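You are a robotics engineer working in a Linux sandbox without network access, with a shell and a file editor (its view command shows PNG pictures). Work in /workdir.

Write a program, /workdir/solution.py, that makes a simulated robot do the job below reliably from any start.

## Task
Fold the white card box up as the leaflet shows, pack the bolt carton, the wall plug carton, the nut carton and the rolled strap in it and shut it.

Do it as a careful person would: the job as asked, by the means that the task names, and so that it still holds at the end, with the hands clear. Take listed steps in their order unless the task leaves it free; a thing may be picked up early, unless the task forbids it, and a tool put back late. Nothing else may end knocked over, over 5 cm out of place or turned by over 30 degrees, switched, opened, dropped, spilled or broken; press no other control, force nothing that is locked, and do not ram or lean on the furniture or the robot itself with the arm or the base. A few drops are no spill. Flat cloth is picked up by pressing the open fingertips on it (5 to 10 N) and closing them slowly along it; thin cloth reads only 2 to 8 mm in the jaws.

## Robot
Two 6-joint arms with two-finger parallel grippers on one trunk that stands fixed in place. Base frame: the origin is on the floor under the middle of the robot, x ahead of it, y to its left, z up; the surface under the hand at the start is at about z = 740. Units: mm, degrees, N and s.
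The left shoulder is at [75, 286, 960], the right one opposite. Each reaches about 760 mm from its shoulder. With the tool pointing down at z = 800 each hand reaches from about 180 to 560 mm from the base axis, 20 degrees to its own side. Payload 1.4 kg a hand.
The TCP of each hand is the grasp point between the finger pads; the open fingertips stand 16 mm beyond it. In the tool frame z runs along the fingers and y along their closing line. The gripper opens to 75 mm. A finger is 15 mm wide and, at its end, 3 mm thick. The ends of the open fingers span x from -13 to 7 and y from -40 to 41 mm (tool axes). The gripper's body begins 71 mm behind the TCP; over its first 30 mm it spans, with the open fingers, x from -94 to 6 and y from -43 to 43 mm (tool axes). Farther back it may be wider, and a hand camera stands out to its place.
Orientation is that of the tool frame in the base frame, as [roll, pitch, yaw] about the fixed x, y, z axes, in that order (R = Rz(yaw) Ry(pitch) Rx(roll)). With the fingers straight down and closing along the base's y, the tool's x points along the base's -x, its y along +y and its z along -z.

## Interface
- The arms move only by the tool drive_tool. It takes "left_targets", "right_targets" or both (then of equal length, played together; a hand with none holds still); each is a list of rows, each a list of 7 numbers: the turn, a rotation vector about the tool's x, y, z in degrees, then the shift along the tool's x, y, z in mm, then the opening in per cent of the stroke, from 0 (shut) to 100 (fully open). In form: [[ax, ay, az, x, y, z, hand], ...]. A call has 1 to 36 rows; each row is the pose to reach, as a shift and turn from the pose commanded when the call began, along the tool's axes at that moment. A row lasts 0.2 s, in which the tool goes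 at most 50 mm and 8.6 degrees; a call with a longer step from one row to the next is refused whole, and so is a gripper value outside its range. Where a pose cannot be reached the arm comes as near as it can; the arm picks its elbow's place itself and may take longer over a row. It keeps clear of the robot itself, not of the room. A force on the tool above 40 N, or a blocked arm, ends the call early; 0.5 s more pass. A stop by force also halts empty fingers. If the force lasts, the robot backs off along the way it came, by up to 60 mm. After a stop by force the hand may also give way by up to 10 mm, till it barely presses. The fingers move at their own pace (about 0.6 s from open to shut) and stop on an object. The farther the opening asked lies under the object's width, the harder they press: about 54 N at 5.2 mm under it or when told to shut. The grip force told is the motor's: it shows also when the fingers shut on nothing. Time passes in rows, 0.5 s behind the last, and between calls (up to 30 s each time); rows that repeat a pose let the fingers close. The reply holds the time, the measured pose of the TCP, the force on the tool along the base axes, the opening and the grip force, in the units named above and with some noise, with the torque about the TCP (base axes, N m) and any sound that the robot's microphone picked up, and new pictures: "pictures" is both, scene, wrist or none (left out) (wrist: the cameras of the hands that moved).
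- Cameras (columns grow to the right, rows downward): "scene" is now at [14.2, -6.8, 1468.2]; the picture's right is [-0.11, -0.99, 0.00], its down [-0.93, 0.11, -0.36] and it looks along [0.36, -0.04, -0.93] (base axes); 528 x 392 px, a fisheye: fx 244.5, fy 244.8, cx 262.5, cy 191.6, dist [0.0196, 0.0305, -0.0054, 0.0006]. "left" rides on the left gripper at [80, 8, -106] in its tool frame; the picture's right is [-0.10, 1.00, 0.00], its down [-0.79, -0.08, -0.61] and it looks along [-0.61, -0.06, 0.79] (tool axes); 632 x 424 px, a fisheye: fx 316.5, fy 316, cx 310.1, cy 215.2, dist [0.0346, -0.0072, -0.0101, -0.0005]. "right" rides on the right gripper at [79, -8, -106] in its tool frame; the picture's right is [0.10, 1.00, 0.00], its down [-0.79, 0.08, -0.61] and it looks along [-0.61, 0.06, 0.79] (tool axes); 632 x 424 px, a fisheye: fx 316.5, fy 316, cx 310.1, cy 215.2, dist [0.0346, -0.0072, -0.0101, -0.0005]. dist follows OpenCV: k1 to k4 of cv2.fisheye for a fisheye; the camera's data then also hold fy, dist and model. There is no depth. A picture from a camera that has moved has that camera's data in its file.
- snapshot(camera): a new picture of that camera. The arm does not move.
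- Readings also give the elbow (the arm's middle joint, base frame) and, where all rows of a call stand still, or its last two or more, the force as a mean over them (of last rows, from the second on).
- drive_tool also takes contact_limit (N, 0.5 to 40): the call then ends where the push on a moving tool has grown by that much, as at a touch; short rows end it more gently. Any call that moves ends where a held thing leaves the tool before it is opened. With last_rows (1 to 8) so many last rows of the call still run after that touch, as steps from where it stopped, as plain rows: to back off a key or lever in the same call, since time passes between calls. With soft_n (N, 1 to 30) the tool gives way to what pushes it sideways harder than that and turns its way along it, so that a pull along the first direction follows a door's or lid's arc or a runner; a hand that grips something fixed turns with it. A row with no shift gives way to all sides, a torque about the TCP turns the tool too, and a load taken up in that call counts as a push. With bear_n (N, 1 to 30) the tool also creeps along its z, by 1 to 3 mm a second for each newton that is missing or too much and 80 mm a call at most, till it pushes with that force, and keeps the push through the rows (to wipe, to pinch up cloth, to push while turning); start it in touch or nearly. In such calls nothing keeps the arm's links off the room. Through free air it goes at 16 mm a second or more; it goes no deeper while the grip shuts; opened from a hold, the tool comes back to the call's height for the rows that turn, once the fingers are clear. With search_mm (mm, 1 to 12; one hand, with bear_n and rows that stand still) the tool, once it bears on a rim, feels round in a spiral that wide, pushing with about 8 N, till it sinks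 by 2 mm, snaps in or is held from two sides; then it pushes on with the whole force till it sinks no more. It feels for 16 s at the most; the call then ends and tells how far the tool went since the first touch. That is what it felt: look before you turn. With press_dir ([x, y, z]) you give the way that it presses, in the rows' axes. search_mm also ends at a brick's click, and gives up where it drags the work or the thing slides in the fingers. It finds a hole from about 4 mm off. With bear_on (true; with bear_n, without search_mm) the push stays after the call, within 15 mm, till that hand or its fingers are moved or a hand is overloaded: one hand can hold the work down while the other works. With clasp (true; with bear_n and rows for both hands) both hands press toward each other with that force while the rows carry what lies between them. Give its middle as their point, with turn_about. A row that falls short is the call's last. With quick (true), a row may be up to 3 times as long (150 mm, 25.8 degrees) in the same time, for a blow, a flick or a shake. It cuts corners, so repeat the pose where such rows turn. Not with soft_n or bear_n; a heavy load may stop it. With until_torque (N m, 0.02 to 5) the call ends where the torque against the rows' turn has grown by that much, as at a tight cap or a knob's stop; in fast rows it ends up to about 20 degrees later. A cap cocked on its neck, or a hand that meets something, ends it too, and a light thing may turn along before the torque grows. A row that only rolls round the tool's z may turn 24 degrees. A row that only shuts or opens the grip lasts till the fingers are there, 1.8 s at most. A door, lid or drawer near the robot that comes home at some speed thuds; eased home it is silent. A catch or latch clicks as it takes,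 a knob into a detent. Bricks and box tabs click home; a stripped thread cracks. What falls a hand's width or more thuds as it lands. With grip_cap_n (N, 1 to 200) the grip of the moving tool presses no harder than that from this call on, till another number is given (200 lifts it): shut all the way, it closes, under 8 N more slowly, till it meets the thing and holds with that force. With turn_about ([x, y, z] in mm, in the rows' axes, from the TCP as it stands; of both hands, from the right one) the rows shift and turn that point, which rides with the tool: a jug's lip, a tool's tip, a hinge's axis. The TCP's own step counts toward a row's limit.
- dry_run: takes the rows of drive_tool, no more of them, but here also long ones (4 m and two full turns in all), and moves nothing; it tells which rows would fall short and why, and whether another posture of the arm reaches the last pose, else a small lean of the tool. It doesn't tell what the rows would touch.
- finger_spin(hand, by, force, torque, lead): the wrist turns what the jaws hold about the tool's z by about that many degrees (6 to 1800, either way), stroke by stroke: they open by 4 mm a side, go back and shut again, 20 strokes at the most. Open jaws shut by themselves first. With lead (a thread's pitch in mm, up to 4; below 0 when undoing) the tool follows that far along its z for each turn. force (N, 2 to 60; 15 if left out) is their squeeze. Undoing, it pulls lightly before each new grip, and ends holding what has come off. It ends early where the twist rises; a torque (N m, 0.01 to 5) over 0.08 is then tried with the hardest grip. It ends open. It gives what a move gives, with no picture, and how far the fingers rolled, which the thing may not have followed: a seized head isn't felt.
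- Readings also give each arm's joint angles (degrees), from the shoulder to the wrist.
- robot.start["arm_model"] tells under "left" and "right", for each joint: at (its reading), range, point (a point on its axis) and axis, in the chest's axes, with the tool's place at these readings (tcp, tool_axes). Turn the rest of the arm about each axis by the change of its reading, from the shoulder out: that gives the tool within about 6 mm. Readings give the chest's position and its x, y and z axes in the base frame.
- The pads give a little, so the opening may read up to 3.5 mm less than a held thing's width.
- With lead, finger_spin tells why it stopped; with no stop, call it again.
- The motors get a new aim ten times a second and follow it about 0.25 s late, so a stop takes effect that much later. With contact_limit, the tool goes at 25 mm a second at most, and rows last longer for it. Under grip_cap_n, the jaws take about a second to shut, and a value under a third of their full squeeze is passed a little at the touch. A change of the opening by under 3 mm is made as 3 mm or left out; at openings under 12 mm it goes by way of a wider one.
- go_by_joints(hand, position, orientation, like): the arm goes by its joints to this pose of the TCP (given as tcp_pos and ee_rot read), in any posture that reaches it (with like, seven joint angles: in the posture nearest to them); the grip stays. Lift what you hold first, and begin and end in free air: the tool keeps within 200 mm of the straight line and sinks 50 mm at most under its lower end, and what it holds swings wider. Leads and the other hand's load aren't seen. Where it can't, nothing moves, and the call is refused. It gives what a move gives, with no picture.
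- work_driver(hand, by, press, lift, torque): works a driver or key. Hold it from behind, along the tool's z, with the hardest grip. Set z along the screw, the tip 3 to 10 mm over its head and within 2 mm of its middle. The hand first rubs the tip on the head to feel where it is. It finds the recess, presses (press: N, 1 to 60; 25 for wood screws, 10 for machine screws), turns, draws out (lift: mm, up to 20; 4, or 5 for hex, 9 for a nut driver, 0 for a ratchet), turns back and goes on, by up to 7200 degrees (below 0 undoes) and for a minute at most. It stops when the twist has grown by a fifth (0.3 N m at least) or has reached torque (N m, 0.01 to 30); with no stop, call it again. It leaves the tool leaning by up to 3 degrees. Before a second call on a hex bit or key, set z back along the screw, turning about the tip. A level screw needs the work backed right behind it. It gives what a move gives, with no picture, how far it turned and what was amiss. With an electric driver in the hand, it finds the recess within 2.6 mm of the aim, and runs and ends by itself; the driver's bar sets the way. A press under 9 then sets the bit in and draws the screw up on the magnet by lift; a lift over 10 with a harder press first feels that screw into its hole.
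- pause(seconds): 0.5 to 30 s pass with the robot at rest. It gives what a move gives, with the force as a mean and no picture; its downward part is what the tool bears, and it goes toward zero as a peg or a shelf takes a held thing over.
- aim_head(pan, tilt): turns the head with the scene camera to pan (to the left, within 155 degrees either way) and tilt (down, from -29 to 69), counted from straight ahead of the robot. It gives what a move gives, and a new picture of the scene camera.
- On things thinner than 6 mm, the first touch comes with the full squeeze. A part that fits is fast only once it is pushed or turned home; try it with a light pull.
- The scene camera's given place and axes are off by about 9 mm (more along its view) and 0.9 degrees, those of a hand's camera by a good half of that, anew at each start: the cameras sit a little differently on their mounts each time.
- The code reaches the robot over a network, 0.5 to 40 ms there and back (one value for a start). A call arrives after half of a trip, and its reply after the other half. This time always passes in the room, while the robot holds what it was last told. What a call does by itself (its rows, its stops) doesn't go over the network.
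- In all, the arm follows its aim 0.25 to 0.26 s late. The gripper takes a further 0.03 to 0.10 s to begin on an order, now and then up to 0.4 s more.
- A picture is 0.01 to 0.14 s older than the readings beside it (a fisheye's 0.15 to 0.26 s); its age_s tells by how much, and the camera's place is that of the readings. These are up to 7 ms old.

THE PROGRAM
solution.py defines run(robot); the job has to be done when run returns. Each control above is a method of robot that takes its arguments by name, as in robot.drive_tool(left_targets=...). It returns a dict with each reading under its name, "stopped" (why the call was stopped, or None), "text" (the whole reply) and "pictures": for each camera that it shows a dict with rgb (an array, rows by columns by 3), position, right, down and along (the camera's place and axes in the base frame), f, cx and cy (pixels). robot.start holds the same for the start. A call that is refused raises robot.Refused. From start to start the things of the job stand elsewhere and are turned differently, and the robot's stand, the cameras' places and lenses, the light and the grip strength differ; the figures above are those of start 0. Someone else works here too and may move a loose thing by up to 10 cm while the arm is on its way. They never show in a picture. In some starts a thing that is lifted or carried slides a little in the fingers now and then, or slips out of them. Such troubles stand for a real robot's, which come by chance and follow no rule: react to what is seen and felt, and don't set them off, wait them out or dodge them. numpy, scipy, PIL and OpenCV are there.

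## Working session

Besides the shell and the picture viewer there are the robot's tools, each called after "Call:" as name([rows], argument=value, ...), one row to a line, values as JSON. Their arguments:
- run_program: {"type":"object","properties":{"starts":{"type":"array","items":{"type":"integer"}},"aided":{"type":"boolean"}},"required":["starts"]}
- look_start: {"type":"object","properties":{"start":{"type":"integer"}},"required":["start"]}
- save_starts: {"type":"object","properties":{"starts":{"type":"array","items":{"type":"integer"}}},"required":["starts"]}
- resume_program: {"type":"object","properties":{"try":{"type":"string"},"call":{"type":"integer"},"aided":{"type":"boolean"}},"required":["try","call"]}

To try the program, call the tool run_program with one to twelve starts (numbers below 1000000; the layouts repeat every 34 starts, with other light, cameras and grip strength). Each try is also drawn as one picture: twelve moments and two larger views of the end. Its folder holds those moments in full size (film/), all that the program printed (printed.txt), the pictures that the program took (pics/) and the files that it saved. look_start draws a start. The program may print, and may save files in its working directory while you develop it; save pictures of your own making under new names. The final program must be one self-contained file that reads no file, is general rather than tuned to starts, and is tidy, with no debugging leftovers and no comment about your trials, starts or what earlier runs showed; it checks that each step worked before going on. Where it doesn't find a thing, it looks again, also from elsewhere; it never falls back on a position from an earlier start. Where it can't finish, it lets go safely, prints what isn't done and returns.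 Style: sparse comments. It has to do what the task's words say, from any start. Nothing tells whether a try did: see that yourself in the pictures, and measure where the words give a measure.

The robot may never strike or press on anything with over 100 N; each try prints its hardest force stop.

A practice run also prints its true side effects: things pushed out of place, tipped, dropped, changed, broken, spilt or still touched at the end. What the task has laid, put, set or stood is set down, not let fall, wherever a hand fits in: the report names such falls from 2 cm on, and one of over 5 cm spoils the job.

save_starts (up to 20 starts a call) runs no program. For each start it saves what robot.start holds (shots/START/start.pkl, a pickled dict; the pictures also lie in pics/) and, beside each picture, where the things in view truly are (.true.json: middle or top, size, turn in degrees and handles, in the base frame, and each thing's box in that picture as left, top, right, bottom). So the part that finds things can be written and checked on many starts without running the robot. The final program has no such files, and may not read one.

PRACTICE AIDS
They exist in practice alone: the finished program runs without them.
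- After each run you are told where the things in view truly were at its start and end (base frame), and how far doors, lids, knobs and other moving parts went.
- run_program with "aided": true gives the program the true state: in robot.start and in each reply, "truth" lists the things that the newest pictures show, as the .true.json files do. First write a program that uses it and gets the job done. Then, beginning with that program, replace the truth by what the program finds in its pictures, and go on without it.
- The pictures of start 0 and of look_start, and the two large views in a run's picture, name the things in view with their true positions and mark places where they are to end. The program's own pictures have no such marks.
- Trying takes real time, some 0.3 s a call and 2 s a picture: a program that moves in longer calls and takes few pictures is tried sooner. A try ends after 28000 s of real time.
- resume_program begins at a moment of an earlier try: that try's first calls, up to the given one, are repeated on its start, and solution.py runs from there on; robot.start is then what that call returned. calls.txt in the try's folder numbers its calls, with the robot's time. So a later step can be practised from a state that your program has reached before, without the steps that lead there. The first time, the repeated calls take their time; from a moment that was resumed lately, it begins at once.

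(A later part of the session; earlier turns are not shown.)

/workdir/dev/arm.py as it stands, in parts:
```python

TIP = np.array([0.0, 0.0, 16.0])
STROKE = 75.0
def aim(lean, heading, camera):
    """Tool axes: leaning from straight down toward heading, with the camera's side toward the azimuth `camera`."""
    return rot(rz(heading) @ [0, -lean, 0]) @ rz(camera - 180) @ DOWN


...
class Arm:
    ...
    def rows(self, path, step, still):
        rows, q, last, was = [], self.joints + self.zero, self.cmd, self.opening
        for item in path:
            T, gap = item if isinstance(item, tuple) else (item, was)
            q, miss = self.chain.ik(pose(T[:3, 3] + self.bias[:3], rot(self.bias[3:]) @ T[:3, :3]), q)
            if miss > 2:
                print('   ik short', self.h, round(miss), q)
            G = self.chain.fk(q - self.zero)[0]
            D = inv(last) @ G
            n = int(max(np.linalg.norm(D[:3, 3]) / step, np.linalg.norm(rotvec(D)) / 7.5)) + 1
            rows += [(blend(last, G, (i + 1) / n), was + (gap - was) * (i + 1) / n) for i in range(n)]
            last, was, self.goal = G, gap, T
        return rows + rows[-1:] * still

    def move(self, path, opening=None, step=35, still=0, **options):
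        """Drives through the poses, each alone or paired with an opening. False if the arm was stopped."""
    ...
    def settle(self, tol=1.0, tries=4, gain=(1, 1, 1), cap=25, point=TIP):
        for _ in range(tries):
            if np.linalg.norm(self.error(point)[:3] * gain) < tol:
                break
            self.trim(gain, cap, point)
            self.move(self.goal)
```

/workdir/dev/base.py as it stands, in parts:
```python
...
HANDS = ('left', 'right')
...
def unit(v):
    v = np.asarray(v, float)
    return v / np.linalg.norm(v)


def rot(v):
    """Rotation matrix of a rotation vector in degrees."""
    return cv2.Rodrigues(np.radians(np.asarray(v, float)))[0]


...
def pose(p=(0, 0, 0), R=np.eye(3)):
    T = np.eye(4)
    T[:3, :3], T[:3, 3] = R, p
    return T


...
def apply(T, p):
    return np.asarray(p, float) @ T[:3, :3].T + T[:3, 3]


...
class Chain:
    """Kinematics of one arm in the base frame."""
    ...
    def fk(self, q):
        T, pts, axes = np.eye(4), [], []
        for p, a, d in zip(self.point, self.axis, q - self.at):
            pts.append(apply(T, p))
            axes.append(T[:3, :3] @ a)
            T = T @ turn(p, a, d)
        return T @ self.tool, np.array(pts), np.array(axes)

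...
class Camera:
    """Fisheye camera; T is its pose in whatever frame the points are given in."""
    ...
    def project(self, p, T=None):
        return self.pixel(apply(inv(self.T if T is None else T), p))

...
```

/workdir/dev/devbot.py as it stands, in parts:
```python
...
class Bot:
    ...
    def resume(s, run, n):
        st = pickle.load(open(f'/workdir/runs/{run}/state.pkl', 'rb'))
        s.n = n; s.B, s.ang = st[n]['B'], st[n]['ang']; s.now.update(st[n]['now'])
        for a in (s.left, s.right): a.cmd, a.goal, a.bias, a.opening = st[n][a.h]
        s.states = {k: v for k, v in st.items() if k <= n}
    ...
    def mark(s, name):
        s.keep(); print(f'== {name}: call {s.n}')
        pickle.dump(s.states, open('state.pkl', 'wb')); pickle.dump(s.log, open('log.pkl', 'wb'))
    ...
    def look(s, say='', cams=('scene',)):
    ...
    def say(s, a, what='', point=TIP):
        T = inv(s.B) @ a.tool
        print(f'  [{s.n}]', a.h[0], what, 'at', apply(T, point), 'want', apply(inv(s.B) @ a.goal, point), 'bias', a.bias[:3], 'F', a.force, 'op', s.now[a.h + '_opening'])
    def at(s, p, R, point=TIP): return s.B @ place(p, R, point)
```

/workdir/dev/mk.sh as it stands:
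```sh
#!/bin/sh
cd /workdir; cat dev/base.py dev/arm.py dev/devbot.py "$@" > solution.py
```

View /workdir/pics/m.png

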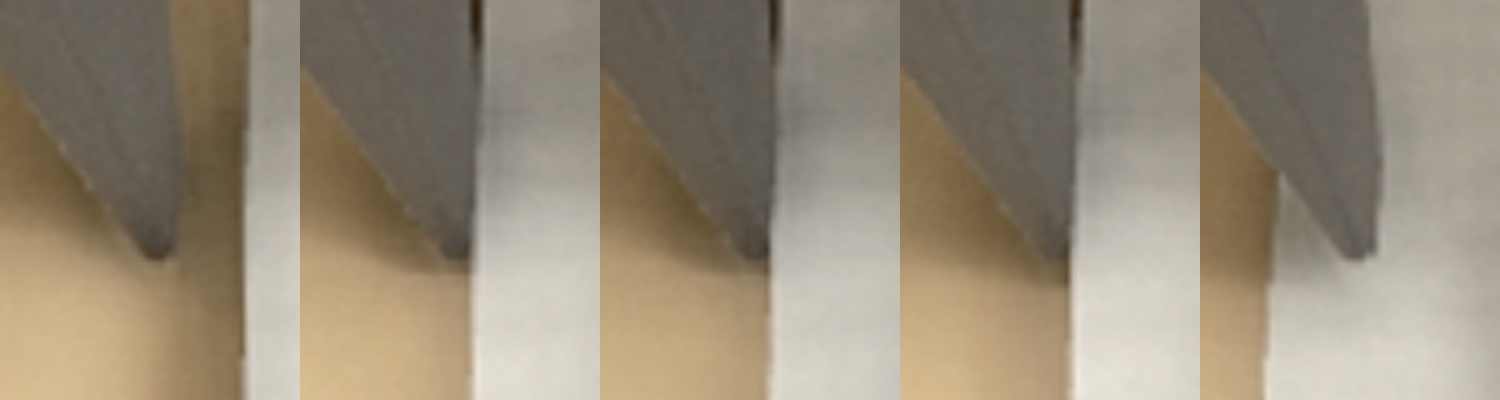

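```bash
cd /workdir; cat > dev/lib1.py <<'E'

def hold(b, a, p, R, opening, depth=13):
    a.bias[:] = 0
    a.move([b.at([*p, 80], R), b.at([*p, 14], R)], opening)
    a.settle(1.5)
    a.move(b.at([*p, 3], R), step=10)
    a.move(b.at([*p, 3 - depth], R), step=6)
    b.say(a, 'hold')

def lift(a, dz=70):
    a.bias[:] = 0
    a.move(pose([0, 0, dz]) @ a.tool)

def lowtip(R, opening):
    P = np.array([0, opening / 2 + 1.5, 15.])
    Q = P * [1, -1, 1]
    return P if (R @ P)[2] < (R @ Q)[2] else Q
E
cat > dev/exp5.py <<'E'

def run(robot):
    b = Bot(robot); L, Rt = b.left, b.right
    b.resume('014_start0', 27)
    lift(Rt); Rt.move(b.at([0, -200, 120], aim(10, 90, 0)))
    hold(b, L, [0, 10], aim(0, 0, 180), 75, 14)
    b.look()
    b.mark('held')
    for lean, op, cam, push in ((0, 0, 0, 14), (10, 50, 0, 14), (20, 50, 0, 14), (20, 0, 0, 14), (35, 50, 0, 14), (35, 0, 0, 14), (50, 50, 0, 14), (35, 50, 0, 7), (10, 50, 0, 24)):
        R = aim(lean, 90, cam); P = lowtip(R, op)
        Rt.bias[:] = 0
        Rt.move([b.at([0, -198, 30], R, P), b.at([0, -198, 8], R, P)], op); Rt.settle(1.5, point=P)
        Rt.move(b.at([0, -196, -4], R, P), step=6)
        Rt.move(b.at([0, -188 + push, -4], R, P), step=5); b.say(Rt, f'lean {lean} op {op} push {push}', P)
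        Rt.move(b.at([0, -186 + push, 22], R, P), step=5); b.say(Rt, '     up', P)
        b.look('', ('right',))
        Rt.move(b.at([0, -205, 25], R, P))
    b.mark('end')
E
dev/mk.sh dev/lib1.py dev/exp5.py; python3 dev/fake.py | grep -v look
```

```text
   ik short right 64 [  36.9   20.8  104.7   47.9   82.5 -118. ]
== held: call 33
   ik short right 54 [  40.4   35.9  103.9   40.2   90.  -118. ]
   ik short right 54 [  40.4   38.8  105.    36.2   90.  -118. ]
   ik short right 65 [  41.2   40.4  102.1   37.5   90.  -118. ]
   ik short right 64 [  41.3   40.8  101.4   37.8   90.  -118. ]
   ik short right 63 [  41.5   42.6  101.3   36.    90.  -118. ]
   ik short right 57 [  43.6   45.4   96.    38.6   90.  -118. ]
   ik short right 56 [  43.8   42.4   94.5   43.1   90.  -118. ]
   ik short right 66 [  40.6   37.6  102.2   40.1   90.  -118. ]
   ik short right 54 [  40.    33.7  107.4   31.9   82.8 -118. ]
   ik short right 54 [  40.    36.7  108.5   27.8   82.8 -118. ]
   ik short right 66 [  40.4   38.   105.9   28.5   83.4 -118. ]
   ik short right 65 [  41.    38.   106.1   27.5   84.3 -118. ]
   ik short right 64 [  41.2   37.7  106.7   26.9   84.8 -118. ]
   ik short right 64 [  41.3   37.7  106.8   26.7   85.  -118. ]
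   ik short right 63 [  41.5   39.6  106.8   24.7   85.  -118. ]
   ik short right 57 [  43.6   42.2  101.8   26.9   85.4 -118. ]
   ik short right 56 [  43.8   39.   100.3   31.6   85.4 -118. ]
   ik short right 66 [  40.6   34.5  107.6   29.2   84.9 -118. ]
   ik short right 61 [  36.4   29.4  116.3   21.1   74.9 -118. ]
   ik short right 61 [  36.4   32.8  117.2   16.7   74.9 -118. ]
   ik short right 73 [  37.1   33.6  115.4   16.1   76.3 -118. ]
   ik short right 72 [  37.7   33.6  115.2   16.    77.  -118. ]
   ik short right 72 [  37.8   33.6  115.1   16.1   77.2 -118. ]
   ik short right 72 [  37.8   33.6  115.1   16.2   77.3 -118. ]
   ik short right 71 [  38.1   35.7  115.1   14.1   77.4 -118. ]
   ik short right 64 [  40.4   38.   110.8   15.6   78.  -118. ]
   ik short right 63 [  40.6   34.4  109.4   20.5   78.1 -118. ]
   ik short right 74 [  37.    30.3  115.6   19.2   77.1 -118. ]
   ik short right 70 [  33.5   28.3  120.6   18.6   74.3 -118. ]
   ik short right 70 [  33.5   32.   121.4   14.    74.3 -118. ]
   ik short right 80 [  35.1   32.4  120.3   12.6   76.  -118. ]
   ik short right 79 [  35.5   32.4  119.7   13.1   76.6 -118. ]
   ik short right 78 [  35.8   34.7  119.7   10.9   76.6 -118. ]
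   ik short right 70 [  38.3   36.8  115.7   12.2   77.3 -118. ]
   ik short right 69 [  38.6   32.8  114.5   17.2   77.3 -118. ]
   ik short right 81 [  34.7   28.9  120.3   16.3   76.3 -118. ]
   ik short right 68 [  30.4   26.4  127.5    4.5   61.8 -118. ]
   ik short right 68 [  30.4   30.5  128.1   -0.3   61.8 -118. ]
   ik short right 83 [  31.    31.   125.5    0.8   62.7 -118. ]
   ik short right 82 [  31.4   30.9  124.7    1.8   63.2 -118. ]
   ik short right 82 [  31.5   30.9  124.6    2.    63.5 -118. ]
   ik short right 82 [  31.6   30.9  124.6    2.1   63.6 -118. ]
   ik short right 81 [  31.9   33.3  124.5   -0.4   63.7 -118. ]
   ik short right 72 [  34.6   35.1  121.2   -0.1   64.8 -118. ]
   ik short right 71 [  34.9   30.8  120.2    5.1   64.8 -118. ]
   ik short right 84 [  30.7   27.2  125.     5.7   63.2 -118. ]
   ik short right 78 [  27.5   27.5  130.5    1.9   60.7 -118. ]
   ik short right 78 [  27.5   32.   130.9   -3.    60.7 -118. ]
   ik short right 90 [  28.8   31.7  128.7   -2.    62.  -118. ]
   ik short right 89 [  29.3   31.5  128.1   -1.1   62.5 -118. ]
   ik short right 88 [  29.6   34.   127.9   -3.6   62.6 -118. ]
   ik short right 78 [  32.5   35.7  124.8   -3.5   63.7 -118. ]
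   ik short right 78 [  32.8   31.   124.1    1.8   63.8 -118. ]
   ik short right 92 [  28.3   27.7  128.6    2.7   62.2 -118. ]
   ik short right 68 [  24.3   28.5  136.   -14.    47.6 -118. ]
   ik short right 68 [  24.3   33.6  136.   -19.1   47.6 -118. ]
   ik short right 87 [  24.4   33.   132.7  -14.5   47.6 -118. ]
   ik short right 86 [  24.8   32.6  131.8  -13.2   48.1 -118. ]
   ik short right 86 [  24.9   32.6  131.7  -13.1   48.4 -118. ]
   ik short right 86 [  25.    32.5  131.7  -12.9   48.5 -118. ]
   ik short right 85 [  25.3   35.3  131.4  -15.7   48.6 -118. ]
   ik short right 74 [  28.4   36.7  128.9  -16.9   50.2 -118. ]
   ik short right 73 [  28.7   31.5  128.6  -11.6   50.3 -118. ]
   ik short right 90 [  23.9   28.5  132.2   -8.6   48.  -118. ]
   ik short right 68 [  30.4   26.4  127.5    4.5   61.8 -118. ]
   ik short right 68 [  30.4   30.5  128.1   -0.3   61.8 -118. ]
   ik short right 83 [  31.    31.   125.5    0.8   62.7 -118. ]
   ik short right 82 [  31.4   30.9  124.7    1.8   63.2 -118. ]
   ik short right 82 [  31.5   30.9  124.6    2.    63.5 -118. ]
   ik short right 82 [  31.6   30.9  124.6    2.1   63.6 -118. ]
   ik short right 81 [  31.9   33.3  124.5   -0.4   63.7 -118. ]
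   ik short right 75 [  33.8   34.5  122.3   -0.2   64.4 -118. ]
   ik short right 74 [  34.    30.1  121.3    5.    64.5 -118. ]
   ik short right 84 [  30.7   27.2  125.     5.7   63.2 -118. ]
   ik short right 54 [  40.    33.7  107.4   31.9   82.8 -118. ]
   ik short right 54 [  40.    36.7  108.5   27.8   82.8 -118. ]
   ik short right 66 [  40.4   38.   105.9   28.5   83.4 -118. ]
   ik short right 65 [  41.    38.   106.1   27.5   84.3 -118. ]
   ik short right 64 [  41.2   37.7  106.7   26.9   84.8 -118. ]
   ik short right 64 [  41.3   37.7  106.8   26.7   85.  -118. ]
   ik short right 63 [  41.5   39.6  106.8   24.7   85.  -118. ]
   ik short right 54 [  44.5   43.5   99.4   28.    85.5 -118. ]
   ik short right 53 [  44.7   40.3   97.9   32.7   85.5 -118. ]
   ik short right 66 [  40.6   34.5  107.6   29.2   84.9 -118. ]
== end: call 117
```

Call:
resume_program(try="014_start0", call=27, aided=true)

```text
start 0: the program ran to its end; ended at 122 s after 95 calls; force stops 4, the hardest at 52 N; side effects: fittings box is still touched; picture: runs/016_start0/film.png
truly, at the start (base frame, mm): white card box middle [452.0, 74.0, 741.0], turned -4.0 degrees; bolt carton middle [624.0, -226.0, 763.0], turned -79.0 degrees; white card box inside top [453.0, 76.0, 743.0], turned -4.0 degrees; wall plug carton middle [557.0, -260.0, 763.0], turned -79.0 degrees; nut carton middle [476.0, -225.0, 763.0], turned -79.0 degrees; rolled strap middle [431.0, -311.0, 763.0], turned -79.0 degrees; white card box left side middle [325.0, 84.0, 741.0], turned to 0.0 degrees (shut 90.0, open 0.0); white card box left front ear middle [318.0, -19.0, 741.0], turned to -0.0 degrees (shut 90.0, open 0.0); white card box left back ear middle [332.0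, 186.0, 741.0], turned to 0.0 degrees (shut 90.0, open 0.0); wax tin middle [420.0, -415.0, 761.0], turned -90.0 degrees; white card box inner wall middle [441.0, -88.0, 741.0], turned to -0.0 degrees (shut 90.0, open 0.0); fittings board middle [522.0, -247.0, 746.0], turned -79.0 degrees; white card box wall top middle [443.0, -58.0, 741.0], turned to -0.0 degrees (shut 90.0, open 0.0); white card box front wall middle [445.0, -29.0, 741.0], turned to -0.0 degrees (shut 90.0, open 0.0); wax pad middle [380.0, -488.0, 750.0], turned -90.0 degrees; white card box back wall middle [460.0, 178.0, 741.0], turned to -0.0 degrees (shut 90.0, open 0.0)
truly, at the end (base frame, mm): white card box middle [409.0, 155.0, 741.0], turned -3.0 degrees; bolt carton middle [624.0, -226.0, 763.0], turned -79.0 degrees; white card box inside top [410.0, 157.0, 743.0], turned -3.0 degrees; nut carton middle [476.0, -225.0, 763.0], turned -79.0 degrees; rolled strap middle [431.0, -311.0, 763.0], turned -79.0 degrees; white card box inner wall middle [400.0, -7.0, 742.0], turned to 1.0 degrees (shut 90.0, open 0.0); white card box wall top middle [401.0, 23.0, 742.0], turned to 0.8 degrees (shut 90.0, open 0.0); white card box front wall middle [403.0, 52.0, 741.0], turned to -0.0 degrees (shut 90.0, open 0.0); white card box back wall middle [416.0, 259.0, 742.0], turned to 0.0 degrees (shut 90.0, open 0.0); white card box right side middle [537.0, 148.0, 742.0], turned to 0.1 degrees (shut 90.0, open 0.0); white card box left side middle [281.0, 163.0, 742.0], turned to 0.2 degrees (shut 90.0, open 0.0); white card box right front ear middle [531.0, 45.0, 742.0], turned to 0.1 degrees (shut 90.0, open 0.0); white card box left front ear middle [276.0, 61.0, 742.0], turned to -0.0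 degrees (shut 90.0, open 0.0); white card box right back ear middle [543.0, 250.0, 742.0], turned to 0.2 degrees (shut 90.0, open 0.0); white card box left back ear middle [288.0, 265.0, 742.0], turned to 0.1 degrees (shut 90.0, open 0.0); white card box lid middle [421.0, 356.0, 741.0], turned to -0.0 degrees (shut 90.0, open 0.0)
truly, parts that move: white card box left side turns from 90 (shut) to 0 (open) degrees: 0 at the start, 0 to 0.2 on the way, 0.2 at the end; white card box left front ear turns from 90 (shut) to 0 (open) degrees: -0 at the start, -0 to -0 on the way, -0 at the end; white card box left back ear turns from 90 (shut) to 0 (open) degrees: 0 at the start, 0 to 0.1 on the way, 0.1 at the end; white card box inner wall turns from 90 (shut) to 0 (open) degrees: -0 at the start, -0 to 3.7 on the way, 1 at the end; white card box wall top turns from 90 (shut) to 0 (open) degrees: -0 at the start, -0 to 4.4 on the way, 0.8 at the end; white card box front wall turns from 90 (shut) to 0 (open) degrees: -0 at the start, -0 to 7.4 on the way, -0 at the end; white card box back wall turns from 90 (shut) to 0 (open) degrees: -0 at the start, -0 to -0 on the way, 0 at the end; white card box right side turns from 90 (shut) to 0 (open) degrees: 0.1 at the start, 0.1 to 0.1 on the way, 0.1 at the end
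(right hand): the force on the tool passed its limit at 52 N (the readings are from after the stop); the commanded pose is now the measured one []
  [99] r lean 50 op 50 push 14 at [ -29.1 -212.4    2.6] want [ -29.1 -212.4    2.6] bias [0. 0. 0.] F [-0.7 -3.2  6.4] op 50.0
   ik short right 58 [  28.3   32.8  131.7  -16.2   49.1 -118. ]
  [100] r      up at [ -18.7 -180.6   13.4] want [   0. -172.   22.] bias [0. 0. 0.] F [-0.3 -0.5  1.8] op 50.2
  [101] look  ([408.0, 145.0, 741.0], -3.0, 0) 
   ik short right 76 [  23.3   29.9  134.9  -12.7   46.6 -118. ]
   ik short right 71 [  30.5   27.3  125.9    5.7   61.4 -118. ]
   ik short right 71 [  30.5   31.3  126.5    1.    61.4 -118. ]
   ik short right 87 [  30.6   32.9  122.6    2.6   62.2 -118. ]
   ik short right 85 [  31.1   33.4  119.6    4.5   62.1 -118. ]
   ik short right 85 [  31.    33.   119.7    4.7   61.9 -118. ]
   ik short right 86 [  30.9   32.1  122.     3.7   62.3 -118. ]
   ik short right 85 [  31.2   34.4  122.     1.3   62.4 -118. ]
   ik short right 79 [  33.1   35.6  119.8    1.4   63.1 -118. ]
  [109] r lean 35 op 50 push 7 at [  -5.7 -195.1    0.1] want [   0. -181.   -4.] bias [17.9 13.3 11.3] F [-10.2 -13.9  27. ] op 50.2
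   ik short right 78 [  33.3   31.4  118.8    6.5   63.2 -118. ]
  [110] r      up at [   2.5 -180.    22.4] want [   0. -179.   22.] bias [17.9 13.3 11.3] F [ 1.1  0.  -1.8] op 50.2
  [111] look  ([408.0, 145.0, 741.0], -3.0, 0) 
   ik short right 89 [  30.    28.6  122.4    7.3   62.  -118. ]
   ik short right 57 [  40.    34.5  106.    32.6   82.7 -118. ]
   ik short right 57 [  40.    37.5  107.1   28.6   82.7 -118. ]
   ik short right 70 [  40.2   39.3  104.3   28.9   83.4 -118. ]
   ik short right 68 [  40.8   39.2  104.6   28.    84.4 -118. ]
   ik short right 68 [  41.1   39.2  104.4   27.6   85.  -118. ]
   ik short right 67 [  41.2   39.   104.5   27.3   85.1 -118. ]
   ik short right 67 [  41.4   40.9  104.4   25.4   85.2 -118. ]
   ik short right 57 [  44.4   44.8   97.    28.8   85.7 -118. ]
  [119] r lean 10 op 50 push 24 at [  -2.9 -189.2    0.5] want [   0. -164.   -4.] bias [13.6 15.4  2.9] F [-3.1 -8.1  7.5] op 50.8
   ik short right 57 [  44.6   41.7   95.5   33.3   85.7 -118. ]
  [120] r      up at [  -1.6 -176.8   19. ] want [   0. -162.   22.] bias [13.6 15.4  2.9] F [ 0.3 -3.8 -1.1] op 50.4
  [121] look  ([409.0, 155.0, 741.0], -3.0, 0) inner=3 top=3 wall=6
   ik short right 67 [  41.4   37.2  102.9   30.7   85.2 -118. ]
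== end: call 122
```

```bash
cd /workdir; python3 - <<'E'
s=open('dev/arm.py').read()
s=s.replace("""            if miss > 2:
                print('   ik short', self.h, round(miss), q)
""","""            if miss > 2:
                raise Failed(f'the {self.h} arm cannot reach {T[:3, 3].round()} {q}')
            if q[2] < 33 and not getattr(self, 'warned', 0):
                print('   straight', self.h, q)
""")
s=s.replace("TIP = np","class Failed(Exception):\n    pass\n\n\nTIP = np",1)
open('dev/arm.py','w').write(s)
s=open('dev/exp5.py').read()
s=s.replace("aim(10, 90, 0)","aim(10, 90, 180)").replace("aim(lean, 90, cam)","aim(lean, 90, 180)")
open('dev/exp5.py','w').write(s)
E
dev/mk.sh dev/lib1.py dev/exp5.py; python3 dev/fake.py | grep -v look | head
```

```text
== held: call 33
== end: call 87
```

Call:
resume_program(try="014_start0", call=27, aided=true)

```text
start 0: the program ran to its end; ended at 115 s after 87 calls; force stops 0; side effects: fittings box is still touched; picture: runs/017_start0/film.png
truly, at the start (base frame, mm): white card box middle [452.0, 74.0, 741.0], turned -4.0 degrees; bolt carton middle [624.0, -226.0, 763.0], turned -79.0 degrees; white card box inside top [453.0, 76.0, 743.0], turned -4.0 degrees; wall plug carton middle [557.0, -260.0, 763.0], turned -79.0 degrees; nut carton middle [476.0, -225.0, 763.0], turned -79.0 degrees; rolled strap middle [431.0, -311.0, 763.0], turned -79.0 degrees; white card box left side middle [325.0, 84.0, 741.0], turned to 0.0 degrees (shut 90.0, open 0.0); white card box left front ear middle [318.0, -19.0, 741.0], turned to -0.0 degrees (shut 90.0, open 0.0); white card box left back ear middle [332.0, 186.0, 741.0], turned to 0.0 degrees (shut 90.0, open 0.0); wax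 tin middle [420.0, -415.0, 761.0], turned -90.0 degrees; white card box inner wall middle [441.0, -88.0, 741.0], turned to -0.0 degrees (shut 90.0, open 0.0); fittings board middle [522.0, -247.0, 746.0], turned -79.0 degrees; white card box wall top middle [443.0, -58.0, 741.0], turned to -0.0 degrees (shut 90.0, open 0.0); white card box front wall middle [445.0, -29.0, 741.0], turned to -0.0 degrees (shut 90.0, open 0.0); wax pad middle [380.0, -488.0, 750.0], turned -90.0 degrees; white card box back wall middle [460.0, 178.0, 741.0], turned to -0.0 degrees (shut 90.0, open 0.0)
truly, at the end (base frame, mm): white card box middle [408.0, 151.0, 741.0], turned -4.0 degrees; bolt carton middle [624.0, -226.0, 763.0], turned -79.0 degrees; white card box inside top [408.0, 153.0, 743.0], turned -4.0 degrees; wall plug carton middle [557.0, -260.0, 763.0], turned -79.0 degrees; nut carton middle [476.0, -225.0, 763.0], turned -79.0 degrees; rolled strap middle [431.0, -311.0, 763.0], turned -79.0 degrees; white card box inner wall middle [396.0, -11.0, 742.0], turned to 1.1 degrees (shut 90.0, open 0.0); white card box wall top middle [398.0, 18.0, 742.0], turned to 0.9 degrees (shut 90.0, open 0.0); white card box front wall middle [400.0, 48.0, 741.0], turned to -0.0 degrees (shut 90.0, open 0.0); white card box back wall middle [415.0, 254.0, 741.0], turned to 0.0 degrees (shut 90.0, open 0.0); white card box right side middle [535.0, 142.0, 742.0], turned to 0.2 degrees (shut 90.0, open 0.0); white card box left side middle [280.0, 160.0, 742.0], turned to 0.2 degrees (shut 90.0, open 0.0); white card box left front ear middle [273.0, 58.0, 742.0], turned to -0.0 degrees (shut 90.0, open 0.0); white card box right front ear middle [528.0, 39.0, 742.0], turned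 to 0.0 degrees (shut 90.0, open 0.0); white card box right back ear middle [543.0, 244.0, 742.0], turned to 0.2 degrees (shut 90.0, open 0.0); white card box left back ear middle [287.0, 262.0, 742.0], turned to 0.1 degrees (shut 90.0, open 0.0)
truly, parts that move: white card box left side turns from 90 (shut) to 0 (open) degrees: 0 at the start, 0 to 0.2 on the way, 0.2 at the end; white card box left front ear turns from 90 (shut) to 0 (open) degrees: -0 at the start, -0 to -0 on the way, -0 at the end; white card box left back ear turns from 90 (shut) to 0 (open) degrees: 0 at the start, 0 to 0.1 on the way, 0.1 at the end; white card box inner wall turns from 90 (shut) to 0 (open) degrees: -0 at the start, -0 to 2.6 on the way, 1.1 at the end; white card box wall top turns from 90 (shut) to 0 (open) degrees: -0 at the start, -0 to 3.1 on the way, 0.9 at the end; white card box front wall turns from 90 (shut) to 0 (open) degrees: -0 at the start, -0 to 5.8 on the way, -0 at the end; white card box back wall turns from 90 (shut) to 0 (open) degrees: -0 at the start, -0 to -0 on the way, 0 at the end; white card box right side turns from 90 (shut) to 0 (open) degrees: 0.1 at the start, 0.1 to 0.2 on the way, 0.2 at the end
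h 14 at [  -3.4 -195.7   -0.2] want [  -0. -174.   -4.] bias [-1.  -0.1 -0.5] F [-0.8 -7.2 10. ] op 50.8
  [52] r      up at [  -3.3 -185.6   16.8] want [  -0. -172.   22.] bias [-1.  -0.1 -0.5] F [ 0.6 -4.  -1.5] op 50.4
  [53] look  ([408.0, 141.0, 741.0], -4.0, 0) inner=3 top=3 wall=6
  [60] r lean 20 op 50 push 14 at [  -2.1 -193.8   -0.7] want [   0. -174.   -4.] bias [1.  0.9 0. ] F [ -1.  -10.8  15.3] op 50.6
  [61] r      up at [  -1.  -185.7   14.1] want [   0. -172.   22.] bias [1.  0.9 0. ] F [ 0.9 -4.8 -2. ] op 50.6
  [62] look  ([408.0, 142.0, 741.0], -4.0, 0) inner=2 top=2 wall=5
  [70] r lean 20 op 0 push 14 at [   1.1 -189.    -0.5] want [  -0. -174.   -4.] bias [2.7 2.5 3.4] F [ -0.6 -10.6  10.4] op 0.0
  [71] r      up at [   2.4 -188.    15.3] want [   0. -172.   22.] bias [2.7 2.5 3.4] F [ 0.3 -4.9 -2.2] op 0.0
  [72] look  ([408.0, 142.0, 741.0], -4.0, 0) inner=2 top=3 wall=5
  [77] r lean 35 op 50 push 14 at [  -1.9 -191.9   -1.4] want [   0. -174.   -4.] bias [ 1.6  2.3 -0.7] F [ -1.4 -20.3  25. ] op 50.0
  [78] r      up at [   0.6 -186.4    9. ] want [   0. -172.   22.] bias [ 1.6  2.3 -0.7] F [ 0.6 -7.4 -1.7] op 50.2
  [79] look  ([408.0, 142.0, 741.0], -4.0, 0) inner=1 top=1 wall=3
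  [87] r lean 35 op 0 push 14 at [  -2.6 -187.3   -1.1] want [   0. -174.   -4.] bias [0.3 0.9 0.8] F [ -1.2 -18.3  18.9] op 0.0
  [88] r      up at [  -1.3 -186.3   11.4] want [  -0. -172.   22.] bias [0.3 0.9 0.8] F [ 0.5 -7.4 -1.2] op 0.0
  [89] look  ([408.0, 143.0, 741.0], -4.0, 0) inner=2 top=3 wall=4
  [96] r lean 50 op 50 push 14 at [  -3.1 -178.9    0.3] want [  -0. -174.   -4.] bias [0.3 0.7 0.8] F [ -2.1 -14.1  12.2] op 50.2
  [97] r      up at [  -1.3 -173.3   18.1] want [   0. -172.   22.] bias [0.3 0.7 0.8] F [ 0.6 -0.2 -1.5] op 50.4
  [98] look  ([408.0, 151.0, 741.0], -4.0, 0) inner=1 top=1
  [104] r lean 35 op 50 push 7 at [  -4.  -195.1   -0.5] want [  -0. -181.   -4.] bias [ 2.  -3.1 -2.7] F [ -2.5 -14.1  19.9] op 50.4
  [105] r      up at [   0.3 -186.9   13.6] want [   0. -179.   22.] bias [ 2.  -3.1 -2.7] F [-0.7 -0.8 -3. ] op 50.4
  [106] look  ([408.0, 151.0, 741.0], -4.0, 0) inner=2 top=2 wall=5
  [111] r lean 10 op 50 push 24 at [  -4.3 -194.8   -0.2] want [  -0. -164.   -4.] bias [-0.5 -3.1 -2.3] F [ -2.1 -10.1  11.4] op 51.0
  [112] r      up at [  -3.6 -185.3   15.3] want [  -0. -162.   22.] bias [-0.5 -3.1 -2.3] F [-0.1 -5.  -1. ] op 50.8
  [113] look  ([408.0, 151.0, 741.0], -4.0, 0) inner=2 top=3 wall=5
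== end: call 114
```

```bash
cd /workdir; head -8 runs/017_start0/printed.txt
```

```text
  [36] l hold at [-1.5 10.4  0.5] want [  0.  10. -11.] bias [1.  0.2 2.7] F [-0.5  0.7 15. ] op 75.0
  [37] look  ([408.0, 141.0, 741.0], -4.0, 0) 
== held: call 37
  [41] r lean 0 op 0 push 14 at [   0.3 -194.2   -0.2] want [   0. -174.   -4.] bias [ 3.   1.4 -4.1] F [-1.9 -7.5 11.1] op 0.0
  [42] r      up at [   0.7 -188.2   14.1] want [   0. -172.   22.] bias [ 3.   1.4 -4.1] F [ 1.3 -3.9 -1.5] op 0.0
  [43] look  ([408.0, 141.0, 741.0], -4.0, 0) inner=2 top=2 wall=4
  [51] r lean 10 op 50 push 14 at [  -3.4 -195.7   -0.2] want [  -0. -174.   -4.] bias [-1.  -0.1 -0.5] F [-0.8 -7.2 10. ] op 50.8
  [52] r      up at [  -3.3 -185.6   16.8] want [  -0. -172.   22.] bias [-1.  -0.1 -0.5] F [ 0.6 -4.  -1.5] op 50.4
```

```bash
cd /workdir; cat > dev/exp6.py <<'E'

def run(robot):
    b = Bot(robot); L, Rt = b.left, b.right
    b.resume('014_start0', 27)
    Rt.move(pose([-35, 10, 0]) @ Rt.goal, step=10)
    b.look(); b.say(Rt)
    b.mark('held')
    V = 20
    for lean, op, push in ((0, 0, 20), (6, 60, 20), (6, 60, 30), (12, 60, 20)):
        R = aim(lean, 180, 90); P = lowtip(R, op) if op else np.array([0, 0, 15.])
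        L.bias[:] = 0
        L.move([b.at([164, V, 40], R, P), b.at([164, V, 8], R, P)], op); L.settle(1.5, point=P)
        L.move(b.at([162, V, -6], R, P), step=6)
        L.move(b.at([156 - push, V, -6], R, P), step=7); b.say(L, f'lean {lean} op {op} push {push}', P)
        r = 54.5 - push
        L.move([b.at([101.5 + r * np.cos(np.radians(a)) - 0, V, 3 + 54.5 * np.sin(np.radians(a))], R, P) for a in (0, 10, 20, 30, 40)], step=12); b.say(L, '     up', P)
        b.look('', ('left',))
        print(L.joints)
        if b.ang['far'] > 20: break
        lift(L, 20)
    b.mark('end')
E
dev/mk.sh dev/lib1.py dev/exp6.py; python3 dev/fake.py | grep -v look | head
```

```text
== held: call 29Traceback (most recent call last):
  File "/workdir/dev/fake.py", line 34, in <module>
    S.run(F)
    ~~~~~^^^
  File "/workdir/solution.py", line 305, in run
    L.move([b.at([164, V, 40], R, P), b.at([164, V, 8], R, P)], op); L.settle(1.5, point=P)
    ~~~~~~^^^^^^^^^^^^^^^^^^^^^^^^^^^^^^^^^^^^^^^^^^^^^^^^^^^^^^^^^
  File "/workdir/solution.py", line 197, in move
    rows = self.rows(path if isinstance(path, list) else [path], step, still)
  File "/workdir/solution.py", line 183, in rows
    raise Failed(f'the {self.h} arm cannot reach {T[:3, 3].round()} {q}')
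solution.Failed: the left arm cannot reach [573. 150. 795.] [ 20.9  87.6   2.   88.   90.  -73.2]
```

Call:
resume_program(try="014_start0", call=27, aided=true)

```text
start 0: the program crashed; ended at 56 s after 31 calls; force stops 0; side effects: fittings box is still touched; picture: runs/018_start0/film.png
truly, at the start (base frame, mm): white card box middle [452.0, 74.0, 741.0], turned -4.0 degrees; bolt carton middle [624.0, -226.0, 763.0], turned -79.0 degrees; white card box inside top [453.0, 76.0, 743.0], turned -4.0 degrees; wall plug carton middle [557.0, -260.0, 763.0], turned -79.0 degrees; nut carton middle [476.0, -225.0, 763.0], turned -79.0 degrees; rolled strap middle [431.0, -311.0, 763.0], turned -79.0 degrees; white card box left side middle [325.0, 84.0, 741.0], turned to 0.0 degrees (shut 90.0, open 0.0); white card box left front ear middle [318.0, -19.0, 741.0], turned to -0.0 degrees (shut 90.0, open 0.0); white card box left back ear middle [332.0, 186.0, 741.0], turned to 0.0 degrees (shut 90.0, open 0.0); wax tin middle [420.0, -415.0, 761.0], turned -90.0 degrees; white card box inner wall middle [441.0, -88.0, 741.0], turned to -0.0 degrees (shut 90.0, open 0.0); fittings board middle [522.0, -247.0, 746.0], turned -79.0 degrees; white card box wall top middle [443.0, -58.0, 741.0], turned to -0.0 degrees (shut 90.0, open 0.0); white card box front wall middle [445.0, -29.0, 741.0], turned to -0.0 degrees (shut 90.0, open 0.0); wax pad middle [380.0, -488.0, 750.0], turned -90.0 degrees; white card box back wall middle [460.0, 178.0, 741.0], turned to -0.0 degrees (shut 90.0, open 0.0)
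truly, at the end (base frame, mm): white card box middle [385.0, 152.0, 742.0], turned -5.0 degrees; bolt carton middle [624.0, -226.0, 763.0], turned -79.0 degrees; white card box inside top [385.0, 154.0, 743.0], turned -5.0 degrees; wall plug carton middle [557.0, -260.0, 763.0], turned -79.0 degrees; rolled strap middle [431.0, -311.0, 763.0], turned -79.0 degrees; white card box right side middle [512.0, 141.0, 742.0], turned to 1.2 degrees (shut 90.0, open 0.0); white card box front wall middle [376.0, 49.0, 742.0], turned to 0.1 degrees (shut 90.0, open 0.0); white card box wall top middle [373.0, 19.0, 742.0], turned to 0.0 degrees (shut 90.0, open 0.0); white card box right back ear middle [521.0, 243.0, 742.0], turned to 0.2 degrees (shut 90.0, open 0.0); white card box right front ear middle [503.0, 39.0, 742.0], turned to 0.0 degrees (shut 90.0, open 0.0); white card box inner wall middle [371.0, -10.0, 742.0], turned to 0.0 degrees (shut 90.0, open 0.0); white card box back wall middle [393.0, 255.0, 742.0], turned to -0.0 degrees (shut 90.0, open 0.0); white card box left side middle [257.0, 163.0, 742.0], turned to 0.2 degrees (shut 90.0, open 0.0); white card box left front ear middle [248.0, 61.0, 742.0], turned to -0.0 degrees (shut 90.0, open 0.0); white card box left back ear middle [266.0, 265.0, 742.0], turned to 0.1 degrees (shut 90.0, open 0.0); white card box right lid wing middle [519.0, 346.0, 742.0], turned to 0.1 degrees (shut 90.0, open 0.0)
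truly, parts that move: white card box left side turns from 90 (shut) to 0 (open) degrees: 0 at the start, 0 to 0.2 on the way, 0.2 at the end; white card box left front ear turns from 90 (shut) to 0 (open) degrees: -0 at the start, -0 to -0 on the way, -0 at the end; white card box left back ear turns from 90 (shut) to 0 (open) degrees: 0 at the start, 0 to 0.1 on the way, 0.1 at the end; white card box inner wall turns from 90 (shut) to 0 (open) degrees: -0 at the start, -0 to -0 on the way, 0 at the end; white card box wall top turns from 90 (shut) to 0 (open) degrees: -0 at the start, -0 to -0 on the way, 0 at the end; white card box front wall turns from 90 (shut) to 0 (open) degrees: -0 at the start, -0 to 0.1 on the way, 0.1 at the end; white card box back wall turns from 90 (shut) to 0 (open) degrees: -0 at the start, -0 to -0 on the way, -0 at the end; white card box right side turns from 90 (shut) to 0 (open) degrees: 0.1 at the start, 0 to 1.2 on the way, 1.2 at the end
  [29] look  ([391.0, 150.0, 741.0], -6.0, 0) 
  [29] r  at [ 16.7 -26.5   4.5] want [ -1.5 -34.7 -12. ] bias [2.8 1.6 5. ] F [3.6 1.1 4.6] op 0.0
== held: call 29
   straight left [ 21.2  75.2  26.9  78.   90.  -74.8]
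   straight left [ 21.2  75.9  32.7  71.4  90.  -74.8]
   straight left [ 21.4  77.1  30.5  72.2  89.9 -75. ]
   straight left [ 21.3  78.6  26.3  74.8  89.8 -75.1]
   STOP left stopped in row 1 (right hand): the arm was blocked (forearm on the other arm); the commanded pose is now the measured one []
  [35] l lean 0 op 0 push 20 at [161.3  17.9   0.2] want [136.  20.  -6.] bias [0. 0. 0.] F [ 5.6 -1.7  4.9] op 0.0
  [36] l      up at [135.8  18.8  38.2] want [127.9  20.   38. ] bias [0. 0. 0.] F [ 3.  -1.1 -0.1] op 0.0
  [37] look  ([390.0, 151.0, 741.0], -6.0, 0) far=1
[ 23.   59.3  58.2  59.4  89.8 -73.3]
  [45] l lean 6 op 60 push 20 at [152.4  18.6   0.5] want [136.  20.  -6.] bias [-3.7  1.4 -0.6] F [ 6.2 -2.   5.6] op 59.2
  [46] l      up at [131.9  18.9  35.7] want [127.9  20.   38. ] bias [-3.7  1.4 -0.6] F [ 2.4 -2.1 -0.8] op 59.6
  [47] look  ([388.0, 151.0, 741.0], -5.0, 0) far=1
[ 23.3  58.3  60.4  65.5  87.7 -73.3]
  [55] l lean 6 op 60 push 30 at [147.5  18.2   0.9] want [126.  20.  -6.] bias [-2.3  1.   0.7] F [ 6.8 -1.6  7.3] op 59.2
  [56] l      up at [126.8  19.9  37.5] want [120.3  20.   38. ] bias [-2.3  1.   0.7] F [ 3.6 -1.  -1.2] op 59.6
  [57] look  ([385.0, 152.0, 742.0], -5.0, 0) far=1
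[ 23.3  56.5  63.5  64.2  87.8 -71.4]
Traceback (most recent call last):
  File "solution.py", line 305, in run
    L.move([b.at([164, V, 40], R, P), b.at([164, V, 8], R, P)], op); L.settle(1.5, point=P)
    ~~~~~~^^^^^^^^^^^^^^^^^^^^^^^^^^^^^^^^^^^^^^^^^^^^^^^^^^^^^^^^^
  File "solution.py", line 197, in move
    rows = self.rows(path if isinstance(path, list) else [path], step, still)
  File "solution.py", line 183, in rows
    raise Failed(f'the {self.h} arm cannot reach {T[:3, 3].round()} {q}')
<run_path>.Failed: the left arm cannot reach [523. 160. 801.] [ 20.8  72.9  30.6  84.8  86.8 -74.6]
```

View /workdir/runs/018_start0/film.png

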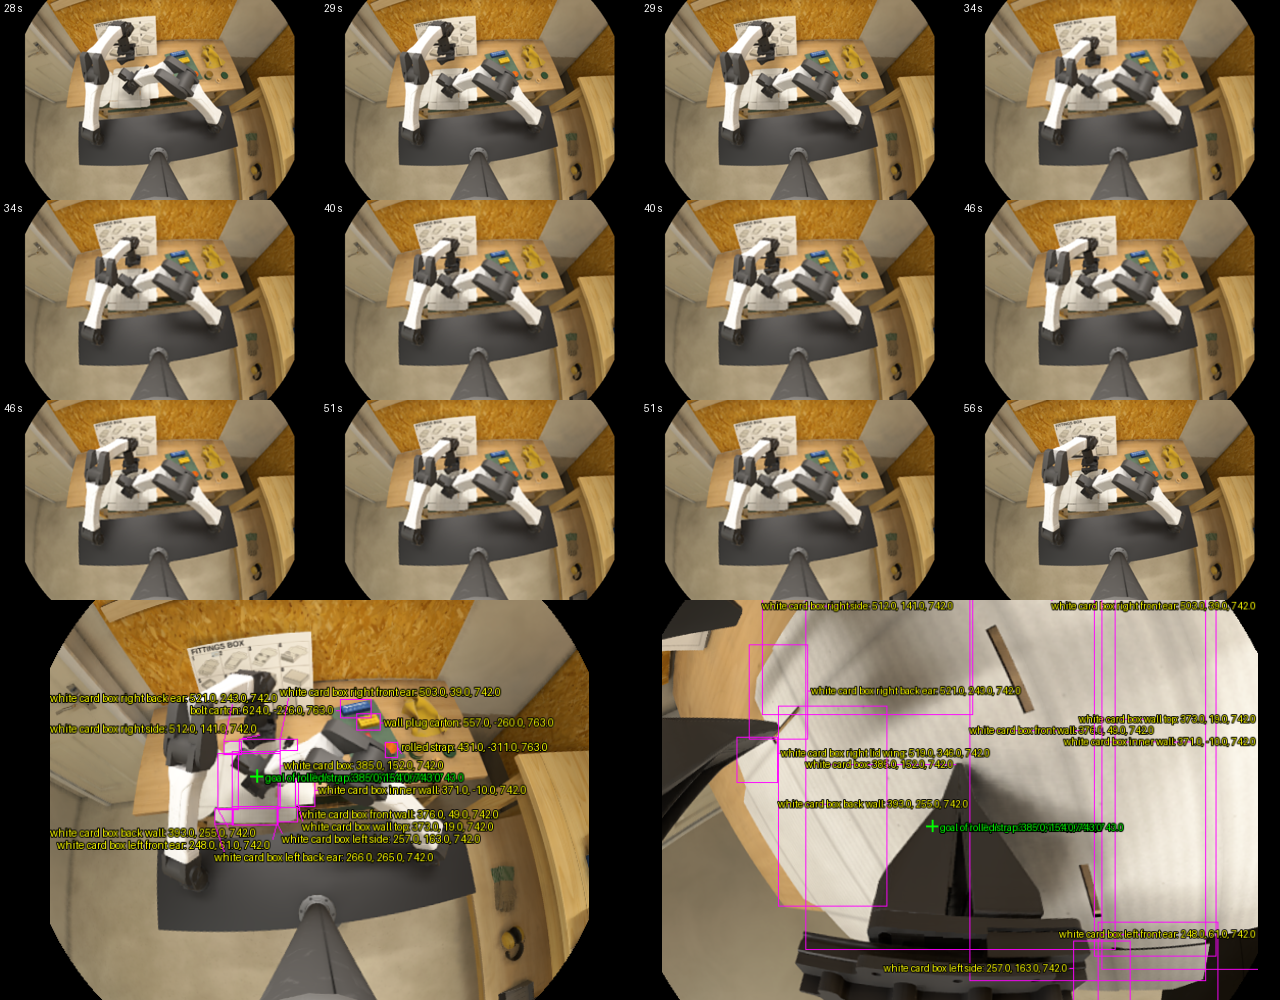

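```bash
cd /workdir; python3 - <<'E'
import pickle,sys,numpy as np
sys.path.insert(0,'dev')
from base import *
np.set_printoptions(suppress=True,linewidth=190,precision=1)
s0=pickle.load(open('shots/0/start.pkl','rb'))
print(s0['arm_model']['left'])
L=pickle.load(open('runs/018_start0/log.pkl','rb'))
n=L[-1]['now']
for h in HANDS:
    c=Chain(s0,h); q=np.array(n[h+'_joint angles'])[c.k]; T,p,a=c.fk(q); print(h,q,'\n',p,'\n',T[:3,3],n[h+'_elbow'])
E
```

```text
{'at': [43.15, 15.12, 0.0, 85.79, 78.57, 90.33, 42.63], 'range': [[-148.0, 173.0], [-88.0, 118.0], [0.0, 0.0], [2.0, 175.0], [-88.0, 88.0], [2.0, 178.0], [-118.0, 118.0]], 'point': [[60.0, 300.0, -40.9], [74.6, 286.3, 0.0], [74.6, 286.3, 0.0], [124.8, 239.2, 254.9], [308.6, 66.9, 267.4], [337.9, 39.5, 193.8], [309.5, 66.4, 158.1]], 'axis': [[0.0, 0.0, -1.0], [0.6839, 0.7296, 0.0], [0.0, 0.0, 0.0], [0.6839, 0.7296, 0.0], [0.6839, 0.7296, 0.0], [0.7295, -0.6839, 0.009], [-0.0105, 0.002, 0.9999]], 'slides': [False, False, False, False, False, False, False], 'tcp': [266.9, 66.5, 26.7], 'tool_axes': [[-0.9999, 0.009, -0.0105], [0.009, 1.0, -0.0019], [0.0105, -0.002, -0.9999]]}
left [ 21.4  57.5  40.1  81.   89.6 -72. ] 
 [[  60.   300.   919.1]
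 [  78.6  292.7  960. ]
 [ 285.9  211.4 1101.9]
 [ 519.4  119.9 1128.9]
 [ 557.9  104.9 1055.9]
 [ 521.9  118.7 1019.6]] 
 [527.1 160.6 888.1] [286.1, 210.9, 1101.9]
right [ 57.4  52.5  89.   10.4  96.3 -80.1] 
 [[  60.  -300.   919.1]
 [  70.8 -283.1  960. ]
 [ 183.6 -106.6 1120.7]
 [ 291.1   61.4  966.3]
 [ 328.7  120.1  919.6]
 [ 322.   102.6  870. ]] 
 [398.7 115.8 755.8] [183.1, -107.0, 1121.2]
```

```bash
cd /workdir; cat > dev/t_arm.py <<'E'
import pickle,sys,numpy as np
sys.path.insert(0,'dev')
from base import *
np.set_printoptions(suppress=True,linewidth=190,precision=1)
s0=pickle.load(open('shots/0/start.pkl','rb'))
CH={h:Chain(s0,h) for h in HANDS}
def caps(c,q,gap):
    T,p,a=c.fk(q)
    d=unit(p[3]-p[2]); bend=rot(a[2]*-13.7)@d; 
    k=p[3]-245*bend
    if abs(np.linalg.norm(k-p[2])-60)>3: print('k',np.linalg.norm(k-p[2]))
    if k[2]<(p[3]-245*(rot(a[2]*13.7)@d))[2]: k=p[3]-245*(rot(a[2]*13.7)@d); print('flip')
    w=p[4]+a[4]*((p[5]-p[4])@a[4])
    out=[(p[1],p[2],36),(p[2]-12*a[2],p[2]+12*a[2],42),(p[2],k+50*bend,42),(k+50*bend,p[3],28),(p[3]-8*a[3],p[3]+8*a[3],36),(p[3],p[4],30),(p[4]-0*a[4],p[4]+20*a[4],34),(w,apply(T,[-44,0,-100]),34)]
    t=lambda x,y,z:apply(T,[x,y,z])
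    out+=[(t(-78,-28,-86),t(-78,28,-86),17),(t(-44,-28,-86),t(-44,28,-86),17),(t(-10,-28,-86),t(-10,28,-86),17),(t(0,0,-110),t(80,0,-118),12),(t(88,0,-116),t(88,0,-116),28)]
    return out
def draw(im,cam,cs,col):
    for a,b,r in cs:
        for s in np.linspace(0,1,max(2,int(np.linalg.norm(b-a)/25))):
            c=a+s*(b-a); v=unit(c-cam.T[:3,3]); e1=unit(np.cross(v,[0.3,0.2,1])); e2=np.cross(v,e1)
            t=np.linspace(0,2*np.pi,24)[:,None]
            uv=cam.project(c+r*(np.cos(t)*e1+np.sin(t)*e2))
            cv2.polylines(im,[np.int32(uv*K)],True,col,1)
if __name__=='__main__':
  K=3; ims=[]
  L=pickle.load(open('runs/014_start0/log.pkl','rb'))
  for now in (s0,[l for l in L if l['n']==25][0]['now']):
    cam=Camera(now['pictures']['scene']); im=cv2.resize(cam.rgb[...,::-1],None,fx=K,fy=K,interpolation=cv2.INTER_CUBIC)
    for h in HANDS: draw(im,cam,caps(CH[h],np.array(now[h+'_joint angles'])[CH[h].k],0),(0,255,0))
    ims.append(im[30*K:250*K,40*K:480*K])
  cv2.imwrite('pics/m.png',np.vstack(ims))
E
python3 dev/t_arm.py
```

```text
flip
flip
flip
flip
```

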